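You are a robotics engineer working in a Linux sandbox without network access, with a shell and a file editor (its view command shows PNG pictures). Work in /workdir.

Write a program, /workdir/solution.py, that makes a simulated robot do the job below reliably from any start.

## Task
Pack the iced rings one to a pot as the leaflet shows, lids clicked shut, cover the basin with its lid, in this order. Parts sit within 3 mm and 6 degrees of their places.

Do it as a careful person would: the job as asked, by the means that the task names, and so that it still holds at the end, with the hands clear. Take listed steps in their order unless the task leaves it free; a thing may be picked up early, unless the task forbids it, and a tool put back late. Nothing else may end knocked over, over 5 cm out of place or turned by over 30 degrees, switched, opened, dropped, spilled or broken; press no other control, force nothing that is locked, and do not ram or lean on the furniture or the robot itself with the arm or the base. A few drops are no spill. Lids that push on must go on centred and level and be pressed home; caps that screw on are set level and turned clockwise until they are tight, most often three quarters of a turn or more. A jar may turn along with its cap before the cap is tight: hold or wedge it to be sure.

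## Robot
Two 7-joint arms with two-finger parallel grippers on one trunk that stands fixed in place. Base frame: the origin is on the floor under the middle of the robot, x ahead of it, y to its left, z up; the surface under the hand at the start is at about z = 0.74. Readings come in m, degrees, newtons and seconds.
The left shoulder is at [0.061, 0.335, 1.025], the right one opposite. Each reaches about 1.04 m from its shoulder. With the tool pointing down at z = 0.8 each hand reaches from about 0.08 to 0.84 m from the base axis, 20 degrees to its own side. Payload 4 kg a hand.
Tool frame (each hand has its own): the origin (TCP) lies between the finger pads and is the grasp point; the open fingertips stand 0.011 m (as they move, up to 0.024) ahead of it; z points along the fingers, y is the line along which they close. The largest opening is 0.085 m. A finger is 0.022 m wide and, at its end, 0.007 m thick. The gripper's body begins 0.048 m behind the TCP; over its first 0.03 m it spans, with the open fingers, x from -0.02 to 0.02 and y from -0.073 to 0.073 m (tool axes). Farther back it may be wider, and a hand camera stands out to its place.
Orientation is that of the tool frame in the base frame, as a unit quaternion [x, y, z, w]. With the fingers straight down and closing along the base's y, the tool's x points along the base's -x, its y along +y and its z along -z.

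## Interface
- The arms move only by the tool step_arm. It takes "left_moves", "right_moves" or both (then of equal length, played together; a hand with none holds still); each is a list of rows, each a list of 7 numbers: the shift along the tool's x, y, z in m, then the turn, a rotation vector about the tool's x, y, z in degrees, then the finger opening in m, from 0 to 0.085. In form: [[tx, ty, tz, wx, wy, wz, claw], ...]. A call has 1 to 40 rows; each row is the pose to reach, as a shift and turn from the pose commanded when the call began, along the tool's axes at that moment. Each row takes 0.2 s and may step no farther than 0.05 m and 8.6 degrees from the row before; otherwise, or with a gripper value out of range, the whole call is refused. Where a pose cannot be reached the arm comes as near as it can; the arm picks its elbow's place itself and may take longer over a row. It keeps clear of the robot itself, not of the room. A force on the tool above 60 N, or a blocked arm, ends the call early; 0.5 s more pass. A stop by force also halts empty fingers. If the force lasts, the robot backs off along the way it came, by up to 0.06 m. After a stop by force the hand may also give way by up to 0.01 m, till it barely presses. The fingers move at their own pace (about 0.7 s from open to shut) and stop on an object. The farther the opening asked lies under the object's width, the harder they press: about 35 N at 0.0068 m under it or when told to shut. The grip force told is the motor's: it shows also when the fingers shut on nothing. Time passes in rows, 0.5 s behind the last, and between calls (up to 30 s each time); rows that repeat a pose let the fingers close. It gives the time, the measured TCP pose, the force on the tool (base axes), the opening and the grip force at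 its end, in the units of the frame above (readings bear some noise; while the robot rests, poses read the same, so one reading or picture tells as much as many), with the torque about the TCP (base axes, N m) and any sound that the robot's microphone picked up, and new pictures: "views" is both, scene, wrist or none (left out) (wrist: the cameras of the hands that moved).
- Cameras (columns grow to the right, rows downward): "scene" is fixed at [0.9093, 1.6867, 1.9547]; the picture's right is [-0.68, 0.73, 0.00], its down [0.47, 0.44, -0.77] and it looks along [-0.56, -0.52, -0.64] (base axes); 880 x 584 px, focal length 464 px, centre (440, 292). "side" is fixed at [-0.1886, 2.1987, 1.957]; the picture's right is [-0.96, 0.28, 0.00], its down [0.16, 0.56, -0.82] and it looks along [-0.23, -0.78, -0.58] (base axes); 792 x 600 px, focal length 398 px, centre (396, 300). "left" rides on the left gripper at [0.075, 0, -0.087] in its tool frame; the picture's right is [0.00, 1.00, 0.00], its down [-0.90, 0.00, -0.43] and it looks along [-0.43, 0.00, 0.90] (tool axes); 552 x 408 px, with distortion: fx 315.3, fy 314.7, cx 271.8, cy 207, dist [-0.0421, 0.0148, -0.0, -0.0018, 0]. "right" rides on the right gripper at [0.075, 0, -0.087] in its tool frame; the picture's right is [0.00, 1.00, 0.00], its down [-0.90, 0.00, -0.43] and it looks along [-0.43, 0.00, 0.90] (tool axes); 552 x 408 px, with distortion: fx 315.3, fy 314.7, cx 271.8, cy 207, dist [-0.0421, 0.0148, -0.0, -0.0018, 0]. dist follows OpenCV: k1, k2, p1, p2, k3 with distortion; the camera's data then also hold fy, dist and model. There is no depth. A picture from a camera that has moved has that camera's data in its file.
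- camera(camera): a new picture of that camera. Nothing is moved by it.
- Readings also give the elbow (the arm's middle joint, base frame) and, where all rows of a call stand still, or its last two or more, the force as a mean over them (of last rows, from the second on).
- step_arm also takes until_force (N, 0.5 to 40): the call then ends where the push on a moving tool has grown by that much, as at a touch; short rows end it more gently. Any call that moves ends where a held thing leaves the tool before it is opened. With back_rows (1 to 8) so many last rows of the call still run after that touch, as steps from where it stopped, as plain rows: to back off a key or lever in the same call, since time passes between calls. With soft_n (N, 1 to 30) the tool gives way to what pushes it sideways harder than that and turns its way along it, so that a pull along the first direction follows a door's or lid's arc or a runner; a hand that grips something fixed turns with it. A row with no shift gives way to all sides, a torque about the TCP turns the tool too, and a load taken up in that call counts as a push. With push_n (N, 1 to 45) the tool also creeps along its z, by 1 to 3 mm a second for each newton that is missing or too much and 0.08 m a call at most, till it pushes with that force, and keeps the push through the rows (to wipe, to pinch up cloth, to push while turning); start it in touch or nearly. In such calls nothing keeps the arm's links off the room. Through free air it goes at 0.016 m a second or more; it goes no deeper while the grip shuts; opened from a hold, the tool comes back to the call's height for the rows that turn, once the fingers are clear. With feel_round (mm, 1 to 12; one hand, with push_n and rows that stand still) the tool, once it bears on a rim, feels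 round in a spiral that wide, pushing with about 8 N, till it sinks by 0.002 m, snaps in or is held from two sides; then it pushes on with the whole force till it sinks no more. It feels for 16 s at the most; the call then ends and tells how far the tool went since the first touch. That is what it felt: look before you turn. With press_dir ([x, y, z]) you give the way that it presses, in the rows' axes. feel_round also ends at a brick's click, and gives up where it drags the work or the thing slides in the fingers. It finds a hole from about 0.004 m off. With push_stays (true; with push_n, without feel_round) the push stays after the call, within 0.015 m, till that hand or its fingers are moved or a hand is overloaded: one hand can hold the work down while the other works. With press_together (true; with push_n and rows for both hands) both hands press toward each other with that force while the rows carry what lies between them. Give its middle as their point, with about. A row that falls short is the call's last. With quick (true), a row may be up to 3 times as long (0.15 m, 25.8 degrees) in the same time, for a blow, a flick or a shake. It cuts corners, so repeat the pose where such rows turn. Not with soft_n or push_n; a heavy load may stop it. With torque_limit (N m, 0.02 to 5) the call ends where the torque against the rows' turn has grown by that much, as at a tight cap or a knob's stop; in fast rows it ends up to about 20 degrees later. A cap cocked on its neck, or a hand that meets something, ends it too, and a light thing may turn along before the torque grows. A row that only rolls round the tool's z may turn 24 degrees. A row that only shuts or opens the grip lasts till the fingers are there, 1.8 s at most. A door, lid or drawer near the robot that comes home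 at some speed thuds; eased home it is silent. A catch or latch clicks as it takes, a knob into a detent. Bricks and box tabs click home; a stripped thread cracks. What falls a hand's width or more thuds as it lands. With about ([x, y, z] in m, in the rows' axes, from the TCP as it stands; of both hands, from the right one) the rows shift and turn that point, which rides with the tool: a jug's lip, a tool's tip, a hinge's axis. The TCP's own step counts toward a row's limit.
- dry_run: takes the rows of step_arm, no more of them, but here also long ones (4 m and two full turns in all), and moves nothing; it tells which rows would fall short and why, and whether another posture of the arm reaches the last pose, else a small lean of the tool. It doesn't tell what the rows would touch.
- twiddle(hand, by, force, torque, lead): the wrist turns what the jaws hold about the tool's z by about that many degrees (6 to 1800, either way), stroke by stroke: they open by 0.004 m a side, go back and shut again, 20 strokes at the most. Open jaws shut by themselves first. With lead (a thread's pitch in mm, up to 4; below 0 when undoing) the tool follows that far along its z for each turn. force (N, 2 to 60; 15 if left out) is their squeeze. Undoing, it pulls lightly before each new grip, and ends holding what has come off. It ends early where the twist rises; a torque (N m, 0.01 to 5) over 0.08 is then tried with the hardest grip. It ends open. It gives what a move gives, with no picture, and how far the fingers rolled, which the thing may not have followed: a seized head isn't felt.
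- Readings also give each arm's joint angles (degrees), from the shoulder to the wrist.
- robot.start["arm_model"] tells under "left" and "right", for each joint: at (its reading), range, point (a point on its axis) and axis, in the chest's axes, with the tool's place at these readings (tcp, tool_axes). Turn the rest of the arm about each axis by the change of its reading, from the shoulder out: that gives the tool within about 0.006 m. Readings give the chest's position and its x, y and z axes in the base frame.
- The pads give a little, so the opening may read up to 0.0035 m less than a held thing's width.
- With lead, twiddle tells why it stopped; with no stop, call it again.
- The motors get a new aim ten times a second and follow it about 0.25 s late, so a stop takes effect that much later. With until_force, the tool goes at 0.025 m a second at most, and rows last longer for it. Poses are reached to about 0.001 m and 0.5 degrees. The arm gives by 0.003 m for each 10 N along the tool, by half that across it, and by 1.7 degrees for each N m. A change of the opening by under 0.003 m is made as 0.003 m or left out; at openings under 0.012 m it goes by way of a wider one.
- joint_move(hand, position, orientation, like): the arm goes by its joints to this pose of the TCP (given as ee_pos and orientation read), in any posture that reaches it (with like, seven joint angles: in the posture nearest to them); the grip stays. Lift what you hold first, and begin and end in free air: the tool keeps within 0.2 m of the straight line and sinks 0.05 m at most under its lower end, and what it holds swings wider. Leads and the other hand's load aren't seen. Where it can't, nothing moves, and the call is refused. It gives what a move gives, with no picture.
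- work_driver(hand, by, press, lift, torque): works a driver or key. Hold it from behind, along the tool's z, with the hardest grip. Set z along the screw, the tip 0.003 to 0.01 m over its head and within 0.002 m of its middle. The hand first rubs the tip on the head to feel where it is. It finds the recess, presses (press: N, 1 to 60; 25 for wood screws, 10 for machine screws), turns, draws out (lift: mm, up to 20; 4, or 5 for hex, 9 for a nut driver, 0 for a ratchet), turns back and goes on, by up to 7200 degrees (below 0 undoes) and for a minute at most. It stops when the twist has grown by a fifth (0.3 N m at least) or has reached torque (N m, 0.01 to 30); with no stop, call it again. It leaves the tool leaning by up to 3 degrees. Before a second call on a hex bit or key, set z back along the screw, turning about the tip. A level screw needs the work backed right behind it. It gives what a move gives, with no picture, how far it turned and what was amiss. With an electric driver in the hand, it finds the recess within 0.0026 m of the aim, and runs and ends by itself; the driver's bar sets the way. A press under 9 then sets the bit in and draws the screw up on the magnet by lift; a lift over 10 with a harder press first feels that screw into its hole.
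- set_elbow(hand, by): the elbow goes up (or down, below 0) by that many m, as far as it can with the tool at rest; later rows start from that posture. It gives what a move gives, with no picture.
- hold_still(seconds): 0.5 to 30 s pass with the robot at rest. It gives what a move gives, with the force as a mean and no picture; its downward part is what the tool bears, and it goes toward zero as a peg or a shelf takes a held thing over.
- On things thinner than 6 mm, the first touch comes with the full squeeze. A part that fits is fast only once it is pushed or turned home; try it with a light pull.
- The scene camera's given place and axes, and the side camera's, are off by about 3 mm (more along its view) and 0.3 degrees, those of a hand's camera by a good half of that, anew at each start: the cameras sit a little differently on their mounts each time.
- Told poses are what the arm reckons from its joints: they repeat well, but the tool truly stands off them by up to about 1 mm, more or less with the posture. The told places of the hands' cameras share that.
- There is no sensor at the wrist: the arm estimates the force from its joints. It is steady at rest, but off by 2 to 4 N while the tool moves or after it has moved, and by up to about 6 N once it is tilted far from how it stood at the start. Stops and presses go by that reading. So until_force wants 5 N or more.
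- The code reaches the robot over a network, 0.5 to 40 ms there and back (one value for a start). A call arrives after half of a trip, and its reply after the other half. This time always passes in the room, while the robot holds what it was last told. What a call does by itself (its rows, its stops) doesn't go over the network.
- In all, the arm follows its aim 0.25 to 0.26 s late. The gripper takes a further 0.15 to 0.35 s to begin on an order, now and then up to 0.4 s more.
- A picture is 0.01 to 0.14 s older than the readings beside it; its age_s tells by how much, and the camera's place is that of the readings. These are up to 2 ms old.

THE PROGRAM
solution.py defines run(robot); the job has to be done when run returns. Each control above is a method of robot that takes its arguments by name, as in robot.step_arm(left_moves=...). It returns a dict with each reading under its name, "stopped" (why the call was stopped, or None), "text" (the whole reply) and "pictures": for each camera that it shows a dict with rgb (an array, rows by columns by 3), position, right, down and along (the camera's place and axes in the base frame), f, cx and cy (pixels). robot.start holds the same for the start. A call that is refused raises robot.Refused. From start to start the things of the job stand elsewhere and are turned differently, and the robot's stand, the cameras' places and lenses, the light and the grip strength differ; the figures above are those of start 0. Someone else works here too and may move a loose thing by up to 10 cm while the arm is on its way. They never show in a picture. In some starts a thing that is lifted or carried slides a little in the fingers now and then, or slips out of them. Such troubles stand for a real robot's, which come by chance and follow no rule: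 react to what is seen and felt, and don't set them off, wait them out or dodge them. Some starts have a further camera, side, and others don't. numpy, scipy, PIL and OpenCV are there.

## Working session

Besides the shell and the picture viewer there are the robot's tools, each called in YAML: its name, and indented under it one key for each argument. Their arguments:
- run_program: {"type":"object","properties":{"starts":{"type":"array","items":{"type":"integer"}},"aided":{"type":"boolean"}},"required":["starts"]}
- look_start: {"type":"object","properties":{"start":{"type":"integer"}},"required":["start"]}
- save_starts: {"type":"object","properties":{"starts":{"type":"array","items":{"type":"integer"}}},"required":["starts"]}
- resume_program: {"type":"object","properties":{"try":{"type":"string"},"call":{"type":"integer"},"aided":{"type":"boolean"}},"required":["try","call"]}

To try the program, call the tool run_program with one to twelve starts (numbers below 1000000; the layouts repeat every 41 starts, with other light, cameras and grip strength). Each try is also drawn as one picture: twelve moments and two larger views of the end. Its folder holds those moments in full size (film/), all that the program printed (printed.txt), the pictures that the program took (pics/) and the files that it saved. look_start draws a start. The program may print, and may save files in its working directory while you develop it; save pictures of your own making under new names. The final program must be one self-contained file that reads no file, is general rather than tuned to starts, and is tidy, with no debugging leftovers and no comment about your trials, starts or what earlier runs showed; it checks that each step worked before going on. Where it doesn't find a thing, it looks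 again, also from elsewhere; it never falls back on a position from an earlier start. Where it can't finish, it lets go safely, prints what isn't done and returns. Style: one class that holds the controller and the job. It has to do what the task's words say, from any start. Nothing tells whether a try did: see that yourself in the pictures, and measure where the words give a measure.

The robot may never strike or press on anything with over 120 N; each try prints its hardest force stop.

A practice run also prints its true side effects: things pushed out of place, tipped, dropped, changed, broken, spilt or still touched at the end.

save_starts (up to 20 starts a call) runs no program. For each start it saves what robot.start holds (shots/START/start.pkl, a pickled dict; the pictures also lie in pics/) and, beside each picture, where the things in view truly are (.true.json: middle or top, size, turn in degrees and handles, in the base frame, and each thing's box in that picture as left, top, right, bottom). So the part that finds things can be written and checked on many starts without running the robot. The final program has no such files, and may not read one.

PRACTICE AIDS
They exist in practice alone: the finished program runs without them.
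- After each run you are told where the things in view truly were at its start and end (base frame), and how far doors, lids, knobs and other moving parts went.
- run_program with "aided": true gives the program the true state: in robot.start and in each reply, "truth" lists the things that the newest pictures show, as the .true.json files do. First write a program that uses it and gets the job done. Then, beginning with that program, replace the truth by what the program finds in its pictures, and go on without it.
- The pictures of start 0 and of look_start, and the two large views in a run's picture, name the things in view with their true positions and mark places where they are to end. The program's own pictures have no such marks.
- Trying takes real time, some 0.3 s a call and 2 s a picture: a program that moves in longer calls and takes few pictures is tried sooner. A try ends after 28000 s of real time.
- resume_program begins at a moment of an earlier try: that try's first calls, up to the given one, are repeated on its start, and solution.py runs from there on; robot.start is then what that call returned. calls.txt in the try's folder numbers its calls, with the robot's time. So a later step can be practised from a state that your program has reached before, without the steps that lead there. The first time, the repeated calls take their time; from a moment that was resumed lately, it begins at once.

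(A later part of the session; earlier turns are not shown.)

run_program:
  starts: [40,236,237,238,239,240,241,242,243,244,246,247]

```text
start 40: the program ran to its end; ended at 1221 s after 431 calls; force stops 0; side effects: none; picture: runs/049_start40/film.png
truly, at the start (base frame, m): filling board middle [0.675, 0.01, 0.748], turned -89.0 degrees; biscuit pot middle [0.427, -0.231, 0.756], turned -92.0 degrees; iced ring middle [0.558, 0.348, 0.75], turned 152.0 degrees; biscuit pot middle [0.424, -0.317, 0.756], turned -92.0 degrees; iced ring middle [0.66, 0.412, 0.75], turned -158.0 degrees; biscuit pot middle [0.396, -0.418, 0.756], turned 7.0 degrees; iced ring middle [0.582, 0.394, 0.75], turned -108.0 degrees; biscuit pot middle [0.506, -0.233, 0.756], turned -92.0 degrees; iced ring middle [0.587, 0.274, 0.75], turned -58.0 degrees; biscuit pot middle [0.503, -0.319, 0.756], turned -92.0 degrees; iced ring middle [0.606, 0.44, 0.75], turned -8.0 degrees; biscuit pot middle [0.5, -0.405, 0.756], turned -92.0 degrees; iced ring middle [0.611, 0.32, 0.75], turned 42.0 degrees; flavour sign middle [0.723, -0.327, 0.774], turned -92.0 degrees; pot lid middle [0.585, -0.236, 0.752], turned -92.0 degrees; pot lid middle [0.574, -0.329, 0.752], turned -98.0 degrees
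truly, at the end (base frame, m): filling board middle [0.675, 0.01, 0.748], turned -89.0 degrees; biscuit pot middle [0.624, 0.009, 0.759], turned -80.0 degrees; iced ring middle [0.624, 0.007, 0.758], turned 155.0 degrees; biscuit pot middle [0.623, 0.089, 0.759], turned -52.0 degrees; iced ring middle [0.704, 0.01, 0.758], turned 140.0 degrees; biscuit pot middle [0.626, -0.071, 0.759], turned 107.0 degrees; iced ring middle [0.622, 0.089, 0.758], turned -94.0 degrees; biscuit pot middle [0.703, 0.09, 0.759], turned -90.0 degrees; iced ring middle [0.706, -0.069, 0.758], turned 4.0 degrees; biscuit pot middle [0.706, -0.07, 0.759], turned -52.0 degrees; iced ring middle [0.703, 0.09, 0.758], turned -120.0 degrees; biscuit pot middle [0.705, 0.009, 0.759], turned -31.0 degrees; iced ring middle [0.625, -0.071, 0.758], turned -6.0 degrees; flavour sign middle [0.752, 0.011, 0.777], turned -89.0 degrees; pot lid middle [0.706, -0.07, 0.775], turned -92.0 degrees; pot lid middle [0.703, 0.09, 0.774], turned -68.0 degrees
set pot 1: the pot is not where it was
The job is done.

start 236: the program ran to its end; ended at 1175 s after 412 calls; force stops 0; side effects: none; picture: runs/049_start236/film.png
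truly, at the start (base frame, m): filling board middle [0.771, 0.054, 0.748], turned -93.0 degrees; biscuit pot middle [0.536, -0.201, 0.756], turned -96.0 degrees; iced ring middle [0.701, 0.4, 0.75], turned -48.0 degrees; biscuit pot middle [0.528, -0.286, 0.756], turned -96.0 degrees; iced ring middle [0.584, 0.376, 0.75], turned 2.0 degrees; biscuit pot middle [0.519, -0.372, 0.756], turned -96.0 degrees; iced ring middle [0.662, 0.366, 0.75], turned 52.0 degrees; biscuit pot middle [0.615, -0.209, 0.756], turned -96.0 degrees; iced ring middle [0.7, 0.479, 0.75], turned 102.0 degrees; biscuit pot middle [0.607, -0.294, 0.756], turned -96.0 degrees; iced ring middle [0.623, 0.331, 0.75], turned 152.0 degrees; biscuit pot middle [0.598, -0.38, 0.756], turned -96.0 degrees; iced ring middle [0.661, 0.445, 0.75], turned -158.0 degrees; flavour sign middle [0.826, -0.316, 0.774], turned -96.0 degrees; pot lid middle [0.694, -0.216, 0.752], turned -96.0 degrees; pot lid middle [0.685, -0.302, 0.752], turned -96.0 degrees
truly, at the end (base frame, m): filling board middle [0.771, 0.054, 0.748], turned -93.0 degrees; biscuit pot middle [0.797, -0.028, 0.759], turned -88.0 degrees; iced ring middle [0.72, 0.056, 0.758], turned -66.0 degrees; biscuit pot middle [0.801, 0.054, 0.759], turned -78.0 degrees; iced ring middle [0.8, 0.054, 0.758], turned -82.0 degrees; biscuit pot middle [0.725, 0.137, 0.759], turned -58.0 degrees; iced ring middle [0.724, 0.136, 0.758], turned 51.0 degrees; biscuit pot middle [0.804, 0.134, 0.759], turned -77.0 degrees; biscuit pot middle [0.721, 0.056, 0.759], turned -68.0 degrees; iced ring middle [0.804, 0.134, 0.758], turned 128.0 degrees; biscuit pot middle [0.718, -0.023, 0.759], turned -69.0 degrees; flavour sign middle [0.849, 0.052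, 0.777], turned -92.0 degrees; pot lid middle [0.797, -0.028, 0.775], turned -89.0 degrees; pot lid middle [0.801, 0.055, 0.775], turned -69.0 degrees; pot lid middle [0.725, 0.137, 0.775], turned -78.0 degrees; pot lid middle [0.717, -0.022, 0.775], turned -132.0 degrees
The job is done.

start 237: the program ran to its end; ended at 1307 s after 463 calls; force stops 0; side effects: none; picture: runs/049_start237/film.png
truly, at the start (base frame, m): filling board middle [0.665, 0.041, 0.748], turned -91.0 degrees; biscuit pot middle [0.397, -0.216, 0.756], turned 130.0 degrees; iced ring middle [0.652, 0.392, 0.75], turned -87.0 degrees; biscuit pot middle [0.412, -0.316, 0.756], turned 128.0 degrees; iced ring middle [0.544, 0.446, 0.75], turned -37.0 degrees; biscuit pot middle [0.441, -0.389, 0.756], turned -82.0 degrees; iced ring middle [0.6, 0.389, 0.75], turned 13.0 degrees; biscuit pot middle [0.496, -0.208, 0.756], turned -82.0 degrees; iced ring middle [0.7, 0.455, 0.75], turned 63.0 degrees; biscuit pot middle [0.508, -0.293, 0.756], turned -82.0 degrees; iced ring middle [0.548, 0.386, 0.75], turned 113.0 degrees; biscuit pot middle [0.519, -0.378, 0.756], turned -82.0 degrees; iced ring middle [0.648, 0.452, 0.75], turned 163.0 degrees; flavour sign middle [0.727, -0.263, 0.774], turned -82.0 degrees; pot lid middle [0.574, -0.197, 0.752], turned -82.0 degrees; pot lid middle [0.586, -0.282, 0.752], turned -82.0 degrees
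truly, at the end (base frame, m): filling board middle [0.665, 0.041, 0.748], turned -91.0 degrees; biscuit pot middle [0.613, -0.039, 0.759], turned 158.0 degrees; iced ring middle [0.615, 0.043, 0.758], turned -75.0 degrees; biscuit pot middle [0.615, 0.043, 0.759], turned -174.0 degrees; iced ring middle [0.694, 0.04, 0.758], turned -89.0 degrees; biscuit pot middle [0.617, 0.122, 0.759], turned -62.0 degrees; iced ring middle [0.616, 0.122, 0.758], turned 28.0 degrees; biscuit pot middle [0.695, 0.04, 0.759], turned -82.0 degrees; iced ring middle [0.694, -0.04, 0.758], turned 3.0 degrees; biscuit pot middle [0.694, -0.04, 0.759], turned -83.0 degrees; iced ring middle [0.696, 0.12, 0.758], turned 117.0 degrees; biscuit pot middle [0.697, 0.12, 0.759], turned -34.0 degrees; iced ring middle [0.614, -0.04, 0.758], turned 79.0 degrees; flavour sign middle [0.744, 0.04, 0.777], turned -91.0 degrees; pot lid middle [0.617, 0.121, 0.775], turned -83.0 degrees; pot lid middle [0.695, 0.04, 0.774], turned -63.0 degrees
cover the basin: the basin lid is not where it was
The job is done.

start 238: the program ran to its end; ended at 1947 s after 611 calls; force stops 0; side effects: none; picture: runs/049_start238/film.png
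truly, at the start (base frame, m): filling board middle [0.773, 0.05, 0.748], turned -86.0 degrees; biscuit pot middle [0.531, -0.159, 0.756], turned -89.0 degrees; iced ring middle [0.58, 0.435, 0.75], turned 163.0 degrees; biscuit pot middle [0.533, -0.245, 0.756], turned -89.0 degrees; iced ring middle [0.668, 0.517, 0.75], turned -147.0 degrees; biscuit pot middle [0.519, -0.344, 0.756], turned 176.0 degrees; iced ring middle [0.595, 0.485, 0.75], turned -97.0 degrees; biscuit pot middle [0.612, -0.166, 0.756], turned -70.0 degrees; iced ring middle [0.622, 0.368, 0.75], turned -47.0 degrees; biscuit pot middle [0.612, -0.244, 0.756], turned -89.0 degrees; iced ring middle [0.61, 0.534, 0.75], turned 3.0 degrees; biscuit pot middle [0.614, -0.33, 0.756], turned -89.0 degrees; iced ring middle [0.637, 0.417, 0.75], turned 53.0 degrees; flavour sign middle [0.833, -0.239, 0.774], turned -89.0 degrees; pot lid middle [0.689, -0.156, 0.752], turned -89.0 degrees; pot lid middle [0.691, -0.242, 0.752], turned -89.0 degrees
truly, at the end (base frame, m): filling board middle [0.773, 0.05, 0.748], turned -86.0 degrees; biscuit pot middle [0.804, 0.053, 0.759], turned -85.0 degrees; iced ring middle [0.722, 0.047, 0.758], turned 166.0 degrees; biscuit pot middle [0.718, 0.127, 0.759], turned -65.0 degrees; iced ring middle [0.803, 0.052, 0.758], turned 154.0 degrees; biscuit pot middle [0.728, -0.033, 0.759], turned -150.0 degrees; iced ring middle [0.717, 0.127, 0.758], turned -88.0 degrees; biscuit pot middle [0.722, 0.047, 0.759], turned -57.0 degrees; iced ring middle [0.808, -0.027, 0.758], turned 6.0 degrees; biscuit pot middle [0.797, 0.132, 0.759], turned -65.0 degrees; iced ring middle [0.797, 0.132, 0.758], turned -116.0 degrees; biscuit pot middle [0.809, -0.027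, 0.759], turned -65.0 degrees; iced ring middle [0.728, -0.034, 0.758], turned 8.0 degrees; flavour sign middle [0.85, 0.056, 0.777], turned -86.0 degrees; pot lid middle [0.804, 0.053, 0.774], turned -85.0 degrees; pot lid middle [0.721, 0.047, 0.775], turned -91.0 degrees
set the sign up: the load has left the fingers
set the sign up: the sign is not properly in the fingers
set the sign up: the sign is not properly in the fingers
set the sign up: the load has left the fingers
set the sign up: the sign is not properly in the fingers
set the sign up: the sign is not properly in the fingers
set the sign up: the sign is not properly in the fingers
set the sign up: the sign is not properly in the fingers
The job is done.

start 239: the program ran to its end; ended at 1156 s after 400 calls; force stops 0; side effects: none; picture: runs/049_start239/film.png
truly, at the start (base frame, m): filling board middle [0.729, 0.086, 0.748], turned -90.0 degrees; biscuit pot middle [0.479, -0.136, 0.756], turned -94.0 degrees; iced ring middle [0.619, 0.421, 0.75], turned 172.0 degrees; biscuit pot middle [0.474, -0.222, 0.756], turned -94.0 degrees; iced ring middle [0.693, 0.515, 0.75], turned -138.0 degrees; biscuit pot middle [0.468, -0.308, 0.756], turned -94.0 degrees; iced ring middle [0.626, 0.473, 0.75], turned -88.0 degrees; biscuit pot middle [0.558, -0.142, 0.756], turned -94.0 degrees; iced ring middle [0.671, 0.361, 0.75], turned -38.0 degrees; biscuit pot middle [0.553, -0.227, 0.756], turned -94.0 degrees; iced ring middle [0.634, 0.524, 0.75], turned 12.0 degrees; biscuit pot middle [0.547, -0.313, 0.756], turned -94.0 degrees; iced ring middle [0.678, 0.412, 0.75], turned 62.0 degrees; flavour sign middle [0.773, -0.242, 0.774], turned -94.0 degrees; pot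 lid middle [0.637, -0.147, 0.752], turned -94.0 degrees; pot lid middle [0.631, -0.233, 0.752], turned -94.0 degrees
truly, at the end (base frame, m): filling board middle [0.729, 0.086, 0.748], turned -90.0 degrees; biscuit pot middle [0.679, 0.166, 0.759], turned -85.0 degrees; iced ring middle [0.679, 0.087, 0.758], turned 162.0 degrees; biscuit pot middle [0.678, 0.087, 0.759], turned -83.0 degrees; iced ring middle [0.759, 0.087, 0.758], turned 147.0 degrees; biscuit pot middle [0.68, 0.006, 0.759], turned -22.0 degrees; iced ring middle [0.679, 0.166, 0.758], turned -95.0 degrees; biscuit pot middle [0.759, 0.168, 0.759], turned -74.0 degrees; iced ring middle [0.76, 0.007, 0.758], turned 2.0 degrees; biscuit pot middle [0.759, 0.086, 0.759], turned -73.0 degrees; iced ring middle [0.758, 0.167, 0.758], turned -96.0 degrees; biscuit pot middle [0.76, 0.007, 0.759], turned -63.0 degrees; iced ring middle [0.68, 0.006, 0.758], turned 47.0 degrees; flavour sign middle [0.807, 0.087, 0.777], turned -89.0 degrees; pot lid middle [0.76, 0.006, 0.775], turned -84.0 degrees; pot lid middle [0.759, 0.168, 0.774], turned -63.0 degrees
The job is done.

start 240: the program ran to its end; ended at 1163 s after 409 calls; force stops 0; side effects: none; picture: runs/049_start240/film.png
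truly, at the start (base frame, m): filling board middle [0.723, 0.039, 0.748], turned -93.0 degrees; biscuit pot middle [0.485, -0.182, 0.756], turned -90.0 degrees; iced ring middle [0.668, 0.446, 0.75], turned -8.0 degrees; biscuit pot middle [0.485, -0.268, 0.756], turned -90.0 degrees; iced ring middle [0.593, 0.352, 0.75], turned 42.0 degrees; biscuit pot middle [0.465, -0.375, 0.756], turned -180.0 degrees; iced ring middle [0.66, 0.395, 0.75], turned 92.0 degrees; biscuit pot middle [0.564, -0.182, 0.756], turned -90.0 degrees; iced ring middle [0.616, 0.507, 0.75], turned 142.0 degrees; biscuit pot middle [0.564, -0.268, 0.756], turned -90.0 degrees; iced ring middle [0.652, 0.343, 0.75], turned -168.0 degrees; biscuit pot middle [0.564, -0.354, 0.756], turned -90.0 degrees; iced ring middle [0.608, 0.455, 0.75], turned -118.0 degrees; flavour sign middle [0.785, -0.268, 0.774], turned -90.0 degrees; pot lid middle [0.643, -0.182, 0.752], turned -90.0 degrees; pot lid middle [0.643, -0.268, 0.752], turned -90.0 degrees
truly, at the end (base frame, m): filling board middle [0.723, 0.039, 0.748], turned -93.0 degrees; biscuit pot middle [0.677, 0.122, 0.759], turned -53.0 degrees; iced ring middle [0.673, 0.042, 0.758], turned -68.0 degrees; biscuit pot middle [0.673, 0.042, 0.759], turned -44.0 degrees; iced ring middle [0.753, 0.037, 0.758], turned 55.0 degrees; biscuit pot middle [0.669, -0.038, 0.759], turned -143.0 degrees; iced ring middle [0.677, 0.122, 0.758], turned 83.0 degrees; biscuit pot middle [0.749, -0.043, 0.759], turned -83.0 degrees; iced ring middle [0.748, -0.043, 0.758], turned 14.0 degrees; biscuit pot middle [0.752, 0.036, 0.759], turned -74.0 degrees; iced ring middle [0.757, 0.117, 0.758], turned -118.0 degrees; biscuit pot middle [0.757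, 0.116, 0.759], turned -53.0 degrees; iced ring middle [0.668, -0.038, 0.758], turned -135.0 degrees; flavour sign middle [0.801, 0.035, 0.777], turned -93.0 degrees; pot lid middle [0.749, -0.043, 0.774], turned -94.0 degrees; pot lid middle [0.757, 0.116, 0.775], turned -64.0 degrees
The job is done.

start 241: the program ran to its end; ended at 1178 s after 413 calls; force stops 0; side effects: none; picture: runs/049_start241/film.png
truly, at the start (base frame, m): filling board middle [0.78, 0.091, 0.748], turned -90.0 degrees; biscuit pot middle [0.514, -0.166, 0.756], turned -83.0 degrees; iced ring middle [0.609, 0.427, 0.75], turned 125.0 degrees; biscuit pot middle [0.524, -0.252, 0.756], turned -83.0 degrees; iced ring middle [0.729, 0.439, 0.75], turned 175.0 degrees; biscuit pot middle [0.512, -0.343, 0.756], turned 82.0 degrees; iced ring middle [0.652, 0.458, 0.75], turned -135.0 degrees; biscuit pot middle [0.592, -0.157, 0.756], turned -83.0 degrees; iced ring middle [0.602, 0.348, 0.75], turned -85.0 degrees; biscuit pot middle [0.603, -0.242, 0.756], turned -83.0 degrees; iced ring middle [0.694, 0.488, 0.75], turned -35.0 degrees; biscuit pot middle [0.603, -0.341, 0.756], turned 129.0 degrees; iced ring middle [0.644, 0.378, 0.75], turned 15.0 degrees; flavour sign middle [0.822, -0.215, 0.774], turned -83.0 degrees; pot lid middle [0.671, -0.147, 0.752], turned -83.0 degrees; pot lid middle [0.681, -0.232, 0.752], turned -83.0 degrees
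truly, at the end (base frame, m): filling board middle [0.78, 0.091, 0.748], turned -90.0 degrees; biscuit pot middle [0.81, 0.011, 0.759], turned -82.0 degrees; iced ring middle [0.73, 0.09, 0.758], turned 19.0 degrees; biscuit pot middle [0.81, 0.091, 0.759], turned -63.0 degrees; iced ring middle [0.809, 0.091, 0.758], turned 145.0 degrees; biscuit pot middle [0.731, 0.012, 0.759], turned 132.0 degrees; iced ring middle [0.731, 0.172, 0.758], turned -93.0 degrees; biscuit pot middle [0.731, 0.091, 0.759], turned -72.0 degrees; iced ring middle [0.809, 0.011, 0.758], turned -28.0 degrees; biscuit pot middle [0.809, 0.171, 0.759], turned -64.0 degrees; iced ring middle [0.809, 0.171, 0.758], turned -107.0 degrees; biscuit pot middle [0.731, 0.171, 0.759], turned 169.0 degrees; iced ring middle [0.73, 0.011, 0.758], turned 7.0 degrees; flavour sign middle [0.858, 0.091, 0.777], turned -90.0 degrees; pot lid middle [0.81, 0.011, 0.775], turned -93.0 degrees; pot lid middle [0.809, 0.171, 0.774], turned -66.0 degrees
The job is done.

start 242: the program ran to its end; ended at 1215 s after 406 calls; force stops 0; side effects: none; picture: runs/049_start242/film.png
truly, at the start (base frame, m): filling board middle [0.623, -0.024, 0.748], turned -91.0 degrees; biscuit pot middle [0.377, -0.261, 0.756], turned -90.0 degrees; iced ring middle [0.565, 0.392, 0.75], turned 19.0 degrees; biscuit pot middle [0.377, -0.347, 0.756], turned -90.0 degrees; iced ring middle [0.542, 0.275, 0.75], turned 69.0 degrees; biscuit pot middle [0.378, -0.433, 0.756], turned -90.0 degrees; iced ring middle [0.582, 0.343, 0.75], turned 119.0 degrees; biscuit pot middle [0.456, -0.261, 0.756], turned -90.0 degrees; iced ring middle [0.492, 0.422, 0.75], turned 169.0 degrees; biscuit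 pot middle [0.456, -0.347, 0.756], turned -90.0 degrees; iced ring middle [0.599, 0.294, 0.75], turned -141.0 degrees; biscuit pot middle [0.457, -0.433, 0.756], turned -90.0 degrees; iced ring middle [0.509, 0.373, 0.75], turned -91.0 degrees; flavour sign middle [0.677, -0.346, 0.774], turned -90.0 degrees; pot lid middle [0.535, -0.261, 0.752], turned -90.0 degrees; pot lid middle [0.535, -0.347, 0.752], turned -90.0 degrees
truly, at the end (base frame, m): filling board middle [0.623, -0.024, 0.748], turned -91.0 degrees; biscuit pot middle [0.574, 0.057, 0.759], turned -131.0 degrees; iced ring middle [0.573, -0.023, 0.758], turned 14.0 degrees; biscuit pot middle [0.573, -0.024, 0.759], turned -130.0 degrees; iced ring middle [0.653, -0.024, 0.758], turned 132.0 degrees; biscuit pot middle [0.571, -0.104, 0.759], turned 29.0 degrees; iced ring middle [0.574, 0.058, 0.758], turned 104.0 degrees; biscuit pot middle [0.652, -0.024, 0.759], turned -71.0 degrees; iced ring middle [0.652, -0.105, 0.758], turned 76.0 degrees; biscuit pot middle [0.652, -0.104, 0.759], turned -71.0 degrees; iced ring middle [0.656, 0.056, 0.758], turned -125.0 degrees; biscuit pot middle [0.655, 0.056, 0.759], turned -91.0 degrees; iced ring middle [0.57, -0.103, 0.758], turned -148.0 degrees; flavour sign middle [0.701, -0.025, 0.777], turned -91.0 degrees; pot lid middle [0.651, -0.104, 0.775], turned -91.0 degrees; pot lid middle [0.652, -0.024, 0.775], turned -41.0 degrees
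The job is done.

start 243: the program ran to its end; ended at 1242 s after 443 calls; force stops 0; side effects: none; picture: runs/049_start243/film.png
truly, at the start (base frame, m): filling board middle [0.666, 0.059, 0.748], turned -91.0 degrees; biscuit pot middle [0.429, -0.179, 0.756], turned -86.0 degrees; iced ring middle [0.554, 0.479, 0.75], turned 21.0 degrees; biscuit pot middle [0.436, -0.265, 0.756], turned -86.0 degrees; iced ring middle [0.536, 0.36, 0.75], turned 71.0 degrees; biscuit pot middle [0.442, -0.351, 0.756], turned -86.0 degrees; iced ring middle [0.573, 0.43, 0.75], turned 121.0 degrees; biscuit pot middle [0.504, -0.188, 0.756], turned -155.0 degrees; iced ring middle [0.479, 0.505, 0.75], turned 171.0 degrees; biscuit pot middle [0.514, -0.259, 0.756], turned -86.0 degrees; iced ring middle [0.592, 0.382, 0.75], turned -139.0 degrees; biscuit pot middle [0.521, -0.345, 0.756], turned -86.0 degrees; iced ring middle [0.498, 0.457, 0.75], turned -89.0 degrees; flavour sign middle [0.735, -0.243, 0.774], turned -86.0 degrees; pot lid middle [0.587, -0.168, 0.752], turned -86.0 degrees; pot lid middle [0.593, -0.253, 0.752], turned -86.0 degrees
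truly, at the end (base frame, m): filling board middle [0.666, 0.059, 0.748], turned -91.0 degrees; biscuit pot middle [0.617, 0.14, 0.759], turned -27.0 degrees; iced ring middle [0.616, 0.059, 0.758], turned 0.0 degrees; biscuit pot middle [0.616, 0.059, 0.759], turned -107.0 degrees; iced ring middle [0.696, 0.057, 0.758], turned 131.0 degrees; biscuit pot middle [0.614, -0.02, 0.759], turned -26.0 degrees; iced ring middle [0.617, 0.139, 0.758], turned 84.0 degrees; biscuit pot middle [0.696, 0.058, 0.759], turned -156.0 degrees; biscuit pot middle [0.695, -0.022, 0.759], turned -68.0 degrees; iced ring middle [0.698, 0.139, 0.758], turned -124.0 degrees; biscuit pot middle [0.698, 0.139, 0.759], turned -47.0 degrees; iced ring middle [0.614, -0.019, 0.758], turned -137.0 degrees; flavour sign middle [0.744, 0.058, 0.777], turned -91.0 degrees; pot lid middle [0.695, -0.022, 0.775], turned -42.0 degrees; pot lid middle [0.697, 0.139, 0.775], turned -58.0 degrees; pot lid middle [0.617, 0.139, 0.775], turned -16.0 degrees
shut pot 3: the lid is not where it was
The job is done.

start 244: the program ran to its end; ended at 1120 s after 383 calls; force stops 0; side effects: none; picture: runs/049_start244/film.png
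truly, at the start (base frame, m): filling board middle [0.673, -0.02, 0.748], turned -90.0 degrees; biscuit pot middle [0.438, -0.274, 0.756], turned 96.0 degrees; iced ring middle [0.589, 0.346, 0.75], turned -26.0 degrees; biscuit pot middle [0.427, -0.355, 0.756], turned -89.0 degrees; iced ring middle [0.49, 0.278, 0.75], turned 24.0 degrees; biscuit pot middle [0.429, -0.441, 0.756], turned -89.0 degrees; iced ring middle [0.567, 0.299, 0.75], turned 74.0 degrees; biscuit pot middle [0.504, -0.267, 0.756], turned -89.0 degrees; iced ring middle [0.558, 0.419, 0.75], turned 124.0 degrees; biscuit pot middle [0.506, -0.353, 0.756], turned -89.0 degrees; iced ring middle [0.544, 0.252, 0.75], turned 174.0 degrees; biscuit pot middle [0.508, -0.439, 0.756], turned -89.0 degrees; iced ring middle [0.535, 0.372, 0.75], turned -136.0 degrees; flavour sign middle [0.727, -0.349, 0.774], turned -89.0 degrees; pot lid middle [0.583, -0.266, 0.752], turned -89.0 degrees; pot lid middle [0.585, -0.352, 0.752], turned -89.0 degrees
truly, at the end (base frame, m): filling board middle [0.673, -0.02, 0.748], turned -90.0 degrees; biscuit pot middle [0.624, 0.06, 0.759], turned 175.0 degrees; iced ring middle [0.623, -0.02, 0.758], turned -75.0 degrees; biscuit pot middle [0.622, -0.1, 0.759], turned -69.0 degrees; iced ring middle [0.702, -0.021, 0.758], turned -38.0 degrees; biscuit pot middle [0.623, -0.019, 0.759], turned -73.0 degrees; iced ring middle [0.623, 0.06, 0.758], turned 35.0 degrees; biscuit pot middle [0.703, -0.021, 0.759], turned -50.0 degrees; iced ring middle [0.701, -0.1, 0.758], turned 6.0 degrees; biscuit pot middle [0.702, -0.101, 0.759], turned -88.0 degrees; iced ring middle [0.704, 0.06, 0.758], turned -120.0 degrees; biscuit pot middle [0.704, 0.06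, 0.759], turned -40.0 degrees; iced ring middle [0.621, -0.098, 0.758], turned -142.0 degrees; flavour sign middle [0.751, -0.02, 0.777], turned -90.0 degrees; pot lid middle [0.623, 0.059, 0.775], turned -68.0 degrees; pot lid middle [0.703, -0.021, 0.775], turned -59.0 degrees
The job is done.

start 246: the program ran to its end; ended at 1285 s after 451 calls; force stops 0; side effects: none; picture: runs/049_start246/film.png
truly, at the start (base frame, m): filling board middle [0.67, 0.081, 0.748], turned -92.0 degrees; biscuit pot middle [0.424, -0.135, 0.756], turned -88.0 degrees; iced ring middle [0.552, 0.472, 0.75], turned 143.0 degrees; biscuit pot middle [0.427, -0.221, 0.756], turned -88.0 degrees; iced ring middle [0.663, 0.519, 0.75], turned -167.0 degrees; biscuit pot middle [0.43, -0.307, 0.756], turned -88.0 degrees; iced ring middle [0.584, 0.514, 0.75], turned -117.0 degrees; biscuit pot middle [0.503, -0.132, 0.756], turned -88.0 degrees; iced ring middle [0.569, 0.395, 0.75], turned -67.0 degrees; biscuit pot middle [0.506, -0.218, 0.756], turned -88.0 degrees; iced ring middle [0.615, 0.555, 0.75], turned -17.0 degrees; biscuit pot middle [0.509, -0.304, 0.756], turned -88.0 degrees; iced ring middle [0.6, 0.436, 0.75], turned 33.0 degrees; flavour sign middle [0.727, -0.211, 0.774], turned -88.0 degrees; pot lid middle [0.582, -0.13, 0.752], turned -88.0 degrees; pot lid middle [0.585, -0.216, 0.752], turned -88.0 degrees
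truly, at the end (base frame, m): filling board middle [0.67, 0.081, 0.748], turned -92.0 degrees; biscuit pot middle [0.624, 0.163, 0.759], turned -100.0 degrees; iced ring middle [0.704, 0.16, 0.758], turned 142.0 degrees; biscuit pot middle [0.621, 0.084, 0.759], turned -40.0 degrees; biscuit pot middle [0.617, 0.003, 0.759], turned -60.0 degrees; iced ring middle [0.624, 0.163, 0.758], turned -98.0 degrees; biscuit pot middle [0.704, 0.16, 0.759], turned -71.0 degrees; iced ring middle [0.697, 0.0, 0.758], turned -132.0 degrees; biscuit pot middle [0.701, 0.079, 0.759], turned -68.0 degrees; iced ring middle [0.62, 0.084, 0.758], turned -124.0 degrees; biscuit pot middle [0.697, -0.001, 0.759], turned -80.0 degrees; iced ring middle [0.616, 0.002, 0.758], turned 2.0 degrees; flavour sign middle [0.748, 0.079, 0.777], turned -92.0 degrees; pot lid middle [0.697, -0.001, 0.775], turned -91.0 degrees; pot lid middle [0.701, 0.079, 0.774], turned -61.0 degrees; pot lid middle [0.62, 0.083, 0.775], turned -81.0 degrees
set pot 2: the pot is not where it was
The job is done.

start 247: the program ran to its end; ended at 1258 s after 447 calls; force stops 0; side effects: none; picture: runs/049_start247/film.png
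truly, at the start (base frame, m): filling board middle [0.723, 0.061, 0.748], turned -91.0 degrees; biscuit pot middle [0.474, -0.174, 0.756], turned 33.0 degrees; iced ring middle [0.61, 0.423, 0.75], turned -20.0 degrees; biscuit pot middle [0.478, -0.269, 0.756], turned -88.0 degrees; iced ring middle [0.518, 0.346, 0.75], turned 30.0 degrees; biscuit pot middle [0.456, -0.354, 0.756], turned -166.0 degrees; iced ring middle [0.592, 0.374, 0.75], turned 80.0 degrees; biscuit pot middle [0.554, -0.18, 0.756], turned -88.0 degrees; iced ring middle [0.572, 0.492, 0.75], turned 130.0 degrees; biscuit pot middle [0.557, -0.266, 0.756], turned -88.0 degrees; iced ring middle [0.574, 0.325, 0.75], turned 180.0 degrees; biscuit pot middle [0.56, -0.352, 0.756], turned -88.0 degrees; iced ring middle [0.554, 0.443, 0.75], turned -130.0 degrees; flavour sign middle [0.778, -0.259, 0.774], turned -88.0 degrees; pot lid middle [0.633, -0.177, 0.752], turned -88.0 degrees; pot lid middle [0.636, -0.263, 0.752], turned -88.0 degrees
truly, at the end (base frame, m): filling board middle [0.724, 0.061, 0.748], turned -91.0 degrees; biscuit pot middle [0.675, 0.143, 0.759], turned 71.0 degrees; iced ring middle [0.673, 0.061, 0.758], turned -65.0 degrees; biscuit pot middle [0.674, 0.063, 0.759], turned -127.0 degrees; iced ring middle [0.753, 0.062, 0.758], turned -69.0 degrees; biscuit pot middle [0.671, -0.018, 0.759], turned -137.0 degrees; iced ring middle [0.675, 0.142, 0.758], turned 38.0 degrees; biscuit pot middle [0.751, -0.02, 0.759], turned -79.0 degrees; iced ring middle [0.751, -0.021, 0.758], turned -3.0 degrees; biscuit pot middle [0.754, 0.061, 0.759], turned -74.0 degrees; iced ring middle [0.755, 0.141, 0.758], turned -115.0 degrees; biscuit pot middle [0.755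, 0.141, 0.759], turned -49.0 degrees; iced ring middle [0.67, -0.018, 0.758], turned -138.0 degrees; flavour sign middle [0.802, 0.06, 0.777], turned -91.0 degrees; pot lid middle [0.751, -0.02, 0.774], turned -89.0 degrees; pot lid middle [0.754, 0.141, 0.775], turned -60.0 degrees
set pot 5: the load has left the fingers
set pot 5: the load has left the fingers
The job is done.
```

View /workdir/runs/049_start238/film.png

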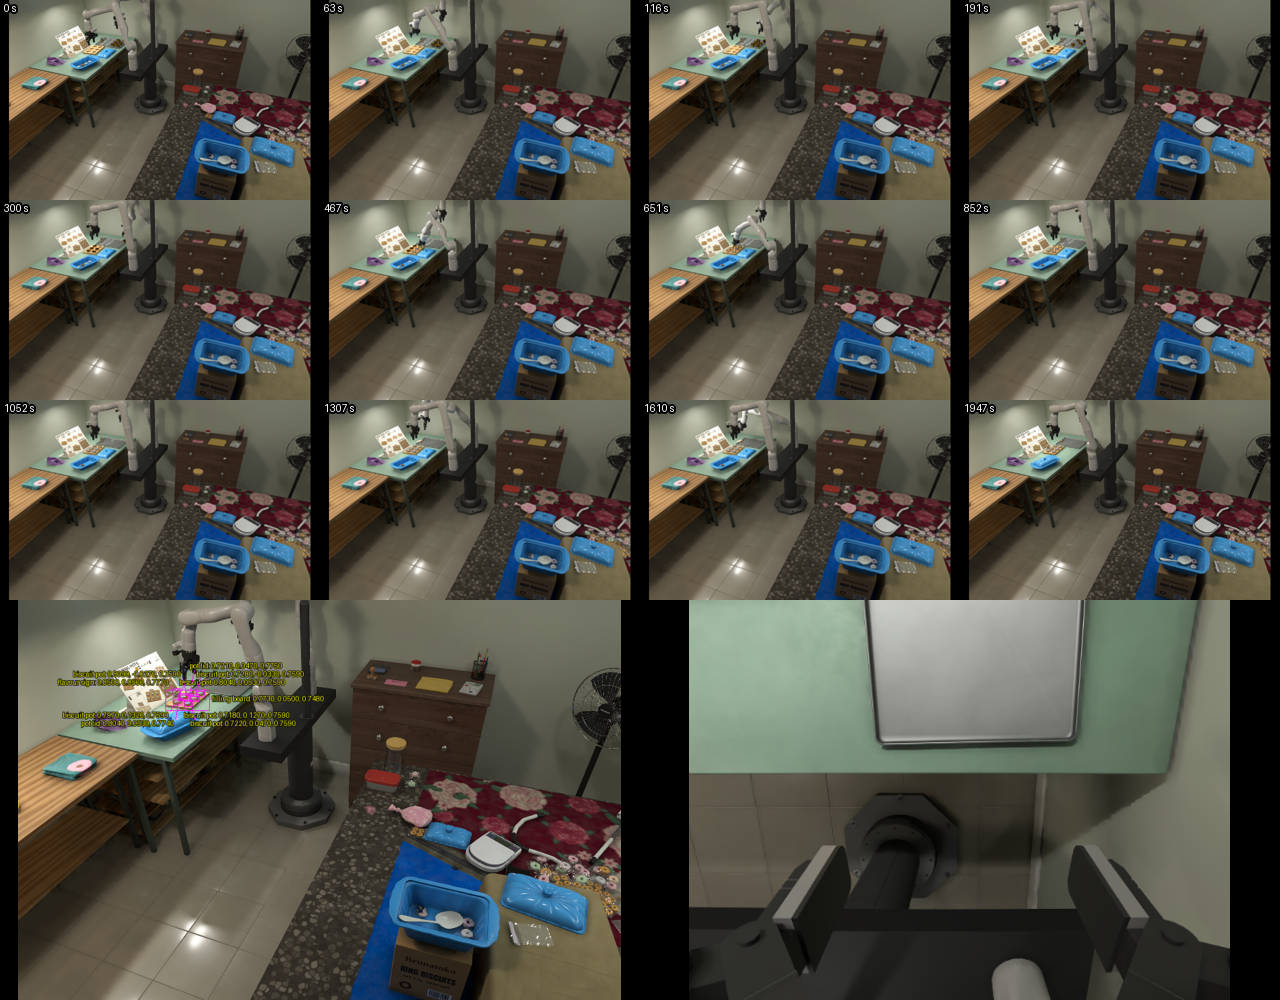

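```bash
cd /workdir/runs/049_start238; ls; ls film; ls pics | wc -l; sed -n '330,620p' calls.txt | cut -c1-200 | head -300
```

```text
calls.txt
film
film.png
pics
printed.txt
solution.py
00_0s.png
01_63s.png
02_116s.png
03_191s.png
04_300s.png
05_467s.png
06_651s.png
07_852s.png
08_1052s.png
09_1307s.png
10_1610s.png
11_1947s.png
402
330 946.6 s step_arm
331 949.8 s step_arm
332 951.1 s step_arm
333 953.0 s step_arm
334 954.8 s step_arm
335 957.2 s step_arm
336 960.5 s step_arm
337 962.4 s step_arm
338 964.1 s step_arm
339 965.9 s step_arm
340 968.2 s step_arm
341 971.6 s step_arm
342 973.5 s step_arm
343 975.2 s step_arm
344 979.0 s step_arm
345 979.7 s joint_move
346 982.0 s joint_move
347 986.9 s step_arm
348 990.5 s step_arm
349 991.3 s joint_move
350 993.6 s joint_move
351 997.7 s step_arm
352 1002.4 s step_arm
353 1005.2 s step_arm
354 1007.2 s step_arm
355 1011.1 s step_arm
356 1013.1 s step_arm
357 1016.7 s step_arm
358 1020.1 s step_arm
359 1021.6 s step_arm
360 1023.5 s step_arm
361 1025.3 s step_arm
362 1027.6 s step_arm
363 1031.0 s step_arm
364 1032.9 s step_arm
365 1034.6 s step_arm
366 1038.2 s step_arm
367 1038.9 s joint_move
368 1041.3 s joint_move
369 1045.9 s step_arm
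370 1049.3 s step_arm
371 1050.0 s joint_move
372 1052.3 s joint_move
373 1056.4 s step_arm
374 1061.0 s step_arm
375 1063.8 s step_arm
376 1065.5 s step_arm
377 1069.5 s step_arm
378 1071.5 s step_arm
379 1075.0 s step_arm
380 1078.4 s step_arm
381 1079.7 s step_arm
382 1081.6 s step_arm
383 1083.4 s step_arm
384 1085.7 s step_arm
385 1089.0 s step_arm
386 1091.0 s step_arm
387 1092.7 s step_arm
388 1094.5 s step_arm
389 1096.6 s step_arm
390 1099.9 s step_arm
391 1101.8 s step_arm
392 1103.5 s step_arm
393 1107.1 s step_arm
394 1107.8 s joint_move
395 1110.1 s joint_move
396 1114.5 s step_arm
397 1116.5 s step_arm
398 1118.6 s step_arm
399 1122.2 s step_arm
400 1123.8 s step_arm
401 1125.3 s step_arm
402 1127.2 s step_arm
403 1129.1 s step_arm
404 1130.8 s step_arm
405 1134.6 s step_arm
406 1135.5 s joint_move
407 1137.7 s joint_move
408 1142.9 s step_arm
409 1145.0 s step_arm
410 1149.2 s step_arm
411 1150.7 s step_arm
412 1152.0 s step_arm
413 1153.7 s step_arm
414 1157.6 s step_arm
415 1158.3 s joint_move
416 1160.6 s joint_move
417 1165.7 s step_arm
418 1167.9 s step_arm
419 1171.7 s step_arm
420 1173.2 s step_arm
421 1174.5 s step_arm
422 1176.2 s step_arm
423 1180.1 s step_arm
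424 1180.8 s joint_move
425 1183.1 s joint_move
426 1188.2 s step_arm
427 1192.0 s step_arm
428 1192.7 s joint_move
429 1195.0 s joint_move
430 1199.3 s step_arm
431 1202.0 s step_arm
432 1205.6 s step_arm
433 1230.5 s step_arm
434 1231.2 s joint_move
435 1233.5 s joint_move
436 1238.4 s step_arm
437 1241.1 s step_arm
438 1244.8 s step_arm
439 1270.8 s step_arm
440 1271.5 s joint_move
441 1273.8 s joint_move
442 1278.5 s step_arm
443 1281.2 s step_arm
444 1284.8 s step_arm
445 1307.2 s step_arm
446 1307.9 s joint_move
447 1310.2 s joint_move
448 1314.3 s step_arm
449 1317.0 s step_arm
450 1320.6 s step_arm
451 1340.3 s step_arm
452 1341.0 s joint_move
453 1343.3 s joint_move
454 1347.0 s step_arm
455 1349.8 s step_arm
456 1353.3 s step_arm
457 1373.0 s step_arm
458 1373.7 s joint_move
459 1376.0 s joint_move
460 1379.9 s step_arm
461 1382.7 s step_arm
462 1386.2 s step_arm
463 1408.8 s step_arm
464 1409.5 s joint_move
465 1411.8 s joint_move
466 1416.3 s step_arm
467 1419.1 s step_arm
468 1422.8 s step_arm
469 1443.8 s step_arm
470 1444.5 s joint_move
471 1446.8 s joint_move
472 1451.3 s step_arm
473 1454.0 s step_arm
474 1457.6 s step_arm
475 1483.1 s step_arm
476 1483.8 s joint_move
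477 1486.1 s joint_move
478 1491.4 s step_arm
479 1497.5 s step_arm
480 1499.2 s step_arm
481 1500.7 s step_arm
482 1502.3 s step_arm
483 1503.8 s step_arm
484 1505.5 s step_arm
485 1510.0 s step_arm
486 1510.8 s joint_move
487 1513.1 s joint_move
488 1518.2 s step_arm
489 1520.6 s step_arm
490 1524.8 s step_arm
491 1526.3 s step_arm
492 1527.6 s step_arm
493 1529.3 s step_arm
494 1533.3 s step_arm
495 1534.0 s joint_move
496 1536.3 s joint_move
497 1541.4 s step_arm
498 1543.5 s step_arm
499 1547.3 s step_arm
500 1549.0 s step_arm
501 1550.3 s step_arm
502 1552.0 s step_arm
503 1556.0 s step_arm
504 1556.7 s joint_move
505 1559.0 s joint_move
506 1564.1 s step_arm
507 1567.8 s step_arm
508 1568.5 s joint_move
509 1570.8 s joint_move
510 1575.5 s step_arm
511 1578.3 s step_arm
512 1581.9 s step_arm
513 1602.7 s step_arm
514 1603.4 s joint_move
515 1605.7 s joint_move
516 1610.4 s step_arm
517 1613.2 s step_arm
518 1617.0 s step_arm
519 1641.2 s step_arm
520 1641.9 s joint_move
521 1644.2 s joint_move
522 1649.5 s step_arm
523 1655.6 s step_arm
524 1657.3 s step_arm
525 1658.8 s step_arm
526 1664.6 s step_arm
527 1665.3 s joint_move
528 1667.6 s joint_move
529 1675.7 s step_arm
530 1684.5 s step_arm
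531 1685.4 s step_arm
532 1687.1 s step_arm
533 1689.0 s step_arm
534 1697.6 s step_arm
535 1699.1 s step_arm
536 1699.9 s joint_move
537 1702.5 s joint_move
538 1707.6 s step_arm
539 1709.7 s step_arm
540 1713.3 s step_arm
541 1714.9 s step_arm
542 1716.2 s step_arm
543 1717.9 s step_arm
544 1721.8 s step_arm
545 1722.5 s joint_move
546 1724.8 s joint_move
547 1729.9 s step_arm
548 1732.0 s step_arm
549 1735.8 s step_arm
550 1737.3 s step_arm
551 1738.6 s step_arm
552 1740.3 s step_arm
553 1744.2 s step_arm
554 1744.9 s joint_move
555 1747.2 s joint_move
556 1752.3 s step_arm
557 1756.1 s step_arm
558 1756.8 s joint_move
559 1759.1 s joint_move
560 1762.6 s step_arm
561 1765.3 s step_arm
562 1768.9 s step_arm
563 1793.0 s step_arm
564 1793.8 s joint_move
565 1796.1 s joint_move
566 1804.4 s step_arm
567 1810.3 s step_arm
568 1811.8 s step_arm
569 1813.3 s step_arm
570 1821.9 s step_arm
571 1823.4 s step_arm
572 1826.2 s step_arm
573 1831.0 s step_arm
574 1833.5 s step_arm
575 1838.2 s step_arm
576 1840.8 s step_arm
577 1842.1 s step_arm
578 1844.0 s step_arm
579 1846.2 s step_arm
580 1848.3 s step_arm
581 1851.9 s step_arm
582 1853.6 s step_arm
583 1855.1 s step_arm
584 1857.4 s step_arm
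585 1860.6 s step_arm
586 1865.2 s step_arm
587 1867.5 s step_arm
588 1872.2 s step_arm
589 1875.0 s step_arm
590 1877.1 s step_arm
591 1879.0 s step_arm
592 1880.9 s step_arm
593 1884.6 s step_arm
594 1889.7 s joint_move
595 1890.4 s joint_move
596 1892.5 s step_arm
597 1897.9 s step_arm
598 1901.8 s step_arm
599 1908.4 s step_arm
600 1911.2 s step_arm
601 1913.4 s step_arm
602 1922.0 s step_arm
603 1922.7 s step_arm
604 1925.1 s step_arm
605 1927.8 s step_arm
606 1934.8 s step_arm
607 1938.2 s step_arm
608 1940.3 s step_arm
609 1942.2 s step_arm
610 1944.9 s step_arm
611 1947.3 s step_arm
```

```bash
cd /workdir/runs/049_start238; ls pics | grep png | tail -75 | tr '\n' ' '; cat /workdir/dev/lib.py | head -60; ls /workdir/dev
```

```text
414_right.png 419_right.png 423_right.png 428_right.png 429_right.png 432_right.png 434_right.png 437_right.png 442_right.png 447_right.png 452_right.png 454_right.png 458_right.png 464_right.png 473_right.png 483_right.png 487_right.png 488_right.png 489_right.png 494_right.png 495_right.png 496_right.png 500_right.png 501_right.png 502_right.png 507_right.png 508_right.png 509_right.png 513_right.png 514_right.png 515_right.png 520_right.png 521_right.png 522_right.png 526_right.png 527_right.png 528_right.png 532_right.png 534_right.png 535_right.png 549_right.png 559_right.png 568_right.png 572_right.png 573_right.png 574_right.png 578_right.png 580_right.png 581_right.png 596_right.png 602_right.png 611_right.png 620_right.png 624_right.png 625_right.png 626_right.png 636_right.png 638_right.png 640_right.png 643_right.png 644_right.png 649_right.png 651_right.png 653_right.png 656_right.png 657_right.png 662_left.png 663_left.png 664_left.png 665_left.png 669_left.png 670_left.png 671_left.png 675_left.png 676_left.png import sys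,glob,pickle,time,re,os
import numpy as np, cv2
np.set_printoptions(suppress=True,precision=4,linewidth=170)
exec(''.join(open('/workdir/src/'+f).read() for f in sorted(os.listdir('/workdir/src')) if f.endswith('.py')))
KINDS={k.name:k for k in (BOARD,TRAY,BASIN,COVER,SIGN,POT,LID,RING)}
def rundir(r):
    return r if r.startswith('/') else '/workdir/runs/'+r.replace('runs/','')
def load(run,n=None):
    f=run if n is None else f'{rundir(run)}/v{n:03d}.pkl'
    d=pickle.load(open(f,'rb')); pic=d['picture']; pic['rgb']=cv2.imdecode(pic['rgb'],1)
    P=Packer(SimpleNamespace(start=d['state'])); P.mount=d['mount']; P.wood=d.get('wood') or dict.fromkeys(SHOULDER,np.array([-.18,.56]))
    for nm,pl,we,ic in d['things']:
        t=P.add(KINDS[nm],pl,well=we,icing=ic)
        for a,k in(('board',BOARD),('tray',TRAY),('basin',BASIN),('cover',COVER)):
            if t.kind is k: setattr(P,a,t)
    if d['load']: P.load=SimpleNamespace(thing=SimpleNamespace(kind=KINDS[d['load'][0]]),held=d['load'][1],hand=d['hand'])
    w=P.make_view(d['hand'],pic); w.rgb=pic['rgb']; t=d['state'].get('truth') or []; w.truth=t['things'] if isinstance(t,dict) else t
    w.name=f.split('start')[1].replace('.pkl','')+' '+d['step']; w.who=d['who']; w.step=d['step']; w.d=d
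    return P,w
def views(pat,who='',step=''):
    for run in sorted(glob.glob(rundir(pat))):
        cur='';last=''
        for l in open(run+'/log.txt'):
            if l.startswith('====='): cur=l
            elif l.startswith('   view'):
                if re.search(who,last) and re.search(step,cur): yield load(run,int(l.split()[1]))
            elif re.match(r'\s*\d+\.\d [lr] ',l): last=l.split()[2]
def draw(P,w,items,mask=True):
    im=w.rgb.copy()
    if mask:
        c=cv2.findContours(w.free,cv2.RETR_LIST,cv2.CHAIN_APPROX_NONE)[0]; cv2.drawContours(im,c,-1,(255,0,255),1)
    for m,T in items:
        e=P.edges(w,m,T,3); Q=P.project(w,apply(T,e.points))
        for p,s,f,o in zip(Q,e.shown,e.found,e.offset):
            if s: cv2.circle(im,(int(round(p[0])),int(round(p[1]))),1,(0,255,0) if f and abs(o)<m.slack else (255,0,0),-1)
    cv2.putText(im,w.name,(5,20),0,0.6,(255,0,0),2)
    return im
def crop(P,w,im,pt,size=(184,136),k=3):
    p=P.project(w,np.array([pt]))[0]; im=cv2.resize(cv2.getRectSubPix(im,size,tuple(map(float,p))),None,fx=k,fy=k,interpolation=cv2.INTER_CUBIC)
    cv2.putText(im,w.name,(5,20),0,0.6,(255,0,0),2); return im
def sheet(ims,out='/workdir/v/a.png',cols=4):
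    ims=list(ims); cols=min(cols,len(ims))
    while len(ims)%cols: ims.append(ims[0]*0)
    cv2.imwrite(out,np.vstack([np.hstack(ims[i:i+cols]) for i in range(0,len(ims),cols)])[:,:,::-1])
def near(w,name,p):
    t=[x for x in w.truth if x['name']==name]
    return min(t,key=lambda x:np.linalg.norm(np.array(x['centre'][:2])-p[:2])) if t else None
def old(run,n):
    d=pickle.load(open(f'{run}/{n}.pkl','rb')); P=Packer(SimpleNamespace(start=d))
    M=pickle.load(open('/workdir/dev/mounts.pkl','rb'))
    if run in M: P.mount=M[run]
    h=[k for k in d['pictures'] if k in('left','right')][0]
    w=P.make_view(h,d['pictures'][h]); w.rgb=d['pictures'][h]['rgb']; t=d.get('truth',[]); w.truth=t['things'] if isinstance(t,dict) else t; w.name=run[-2:]+n
    return P,w
OLD=sorted(glob.glob('/workdir/runs/010_*'))
def offsets(P,w,m,T,reach=3):
    e=P.edges(w,m,T,reach); depth=(apply(inv(w.camera),T[:3,3]))[2]; k=depth/w.focal[0]*1e3; out=[]
    for p in m.parts:
        s=p&e.shown; f=s&e.found&(np.abs(e.offset)<2)
        out+=[f.sum()/max(1,s.sum()),np.median(e.offset[f])*k if f.any() else np.nan,np.std(e.offset[f])*k if f.any() else np.nan]
across.py
base.py
c1.py
c2.py
c7.py
c8.py
c9.py
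cam.py
clean.py
col.npy
col4.npy
corr_r0.npy
drops.py
e1.py
e2.py
e3.py
e4.py
e5.py
e6.py
e7.py
e8.py
ed.py
edit1.py
edit10.py
edit11.py
edit12.py
edit13.py
edit2.py
edit3.py
edit4.py
edit5.py
edit6.py
edit7.py
edit8.py
edit9.py
ends.py
g5.py
grid.py
harsh.py
kin.py
l1.py
l2.py
l3.py
l4.py
l5.py
l6.py
lg.sh
lib.py
m1.py
m2.py
m3.py
m4.py
m5.py
m6.py
mk_rings.py
mounts.pkl
off.py
old_p1.py
old_p3.py
potposes.pkl
r1.py
r2.py
r3.py
r4.py
r5.py
r6.py
r7.py
resume.py
ringdata.pkl
rings.pkl
s1.py
s2.py
s3.py
s4.py
s5.py
scan.py
scan2.py
see.py
sheet.py
sl.sh
survey.py
sw.py
sw2.py
sw3.py
sw4.py
sw5.py
t1.py
t2.py
t3.py
t4.py
t5.py
t5b.py
t6.py
t7.py
t8.py
t9.py
t_227.py
t_304.py
t_cam.py
t_col.py
t_col2.py
t_col3.py
t_col4.py
t_col5.py
t_cov.py
t_cov2.py
t_drag.py
t_drag2.py
t_fin.py
t_jolt.py
t_lidh.py
t_lidp.py
t_lids.py
t_off.py
t_ring.py
t_ring2.py
t_ring3.py
t_rings.py
t_sc.py
t_sign.py
t_sl.py
t_st.py
t_up.py
t_w.py
track.py
wrap.py
x_again.py
x_all.py
x_arm.py
x_cov.py
x_data.py
x_drop.py
x_edge.py
x_inj.py
x_p.py
x_q.py
x_rel.py
x_res.py
```

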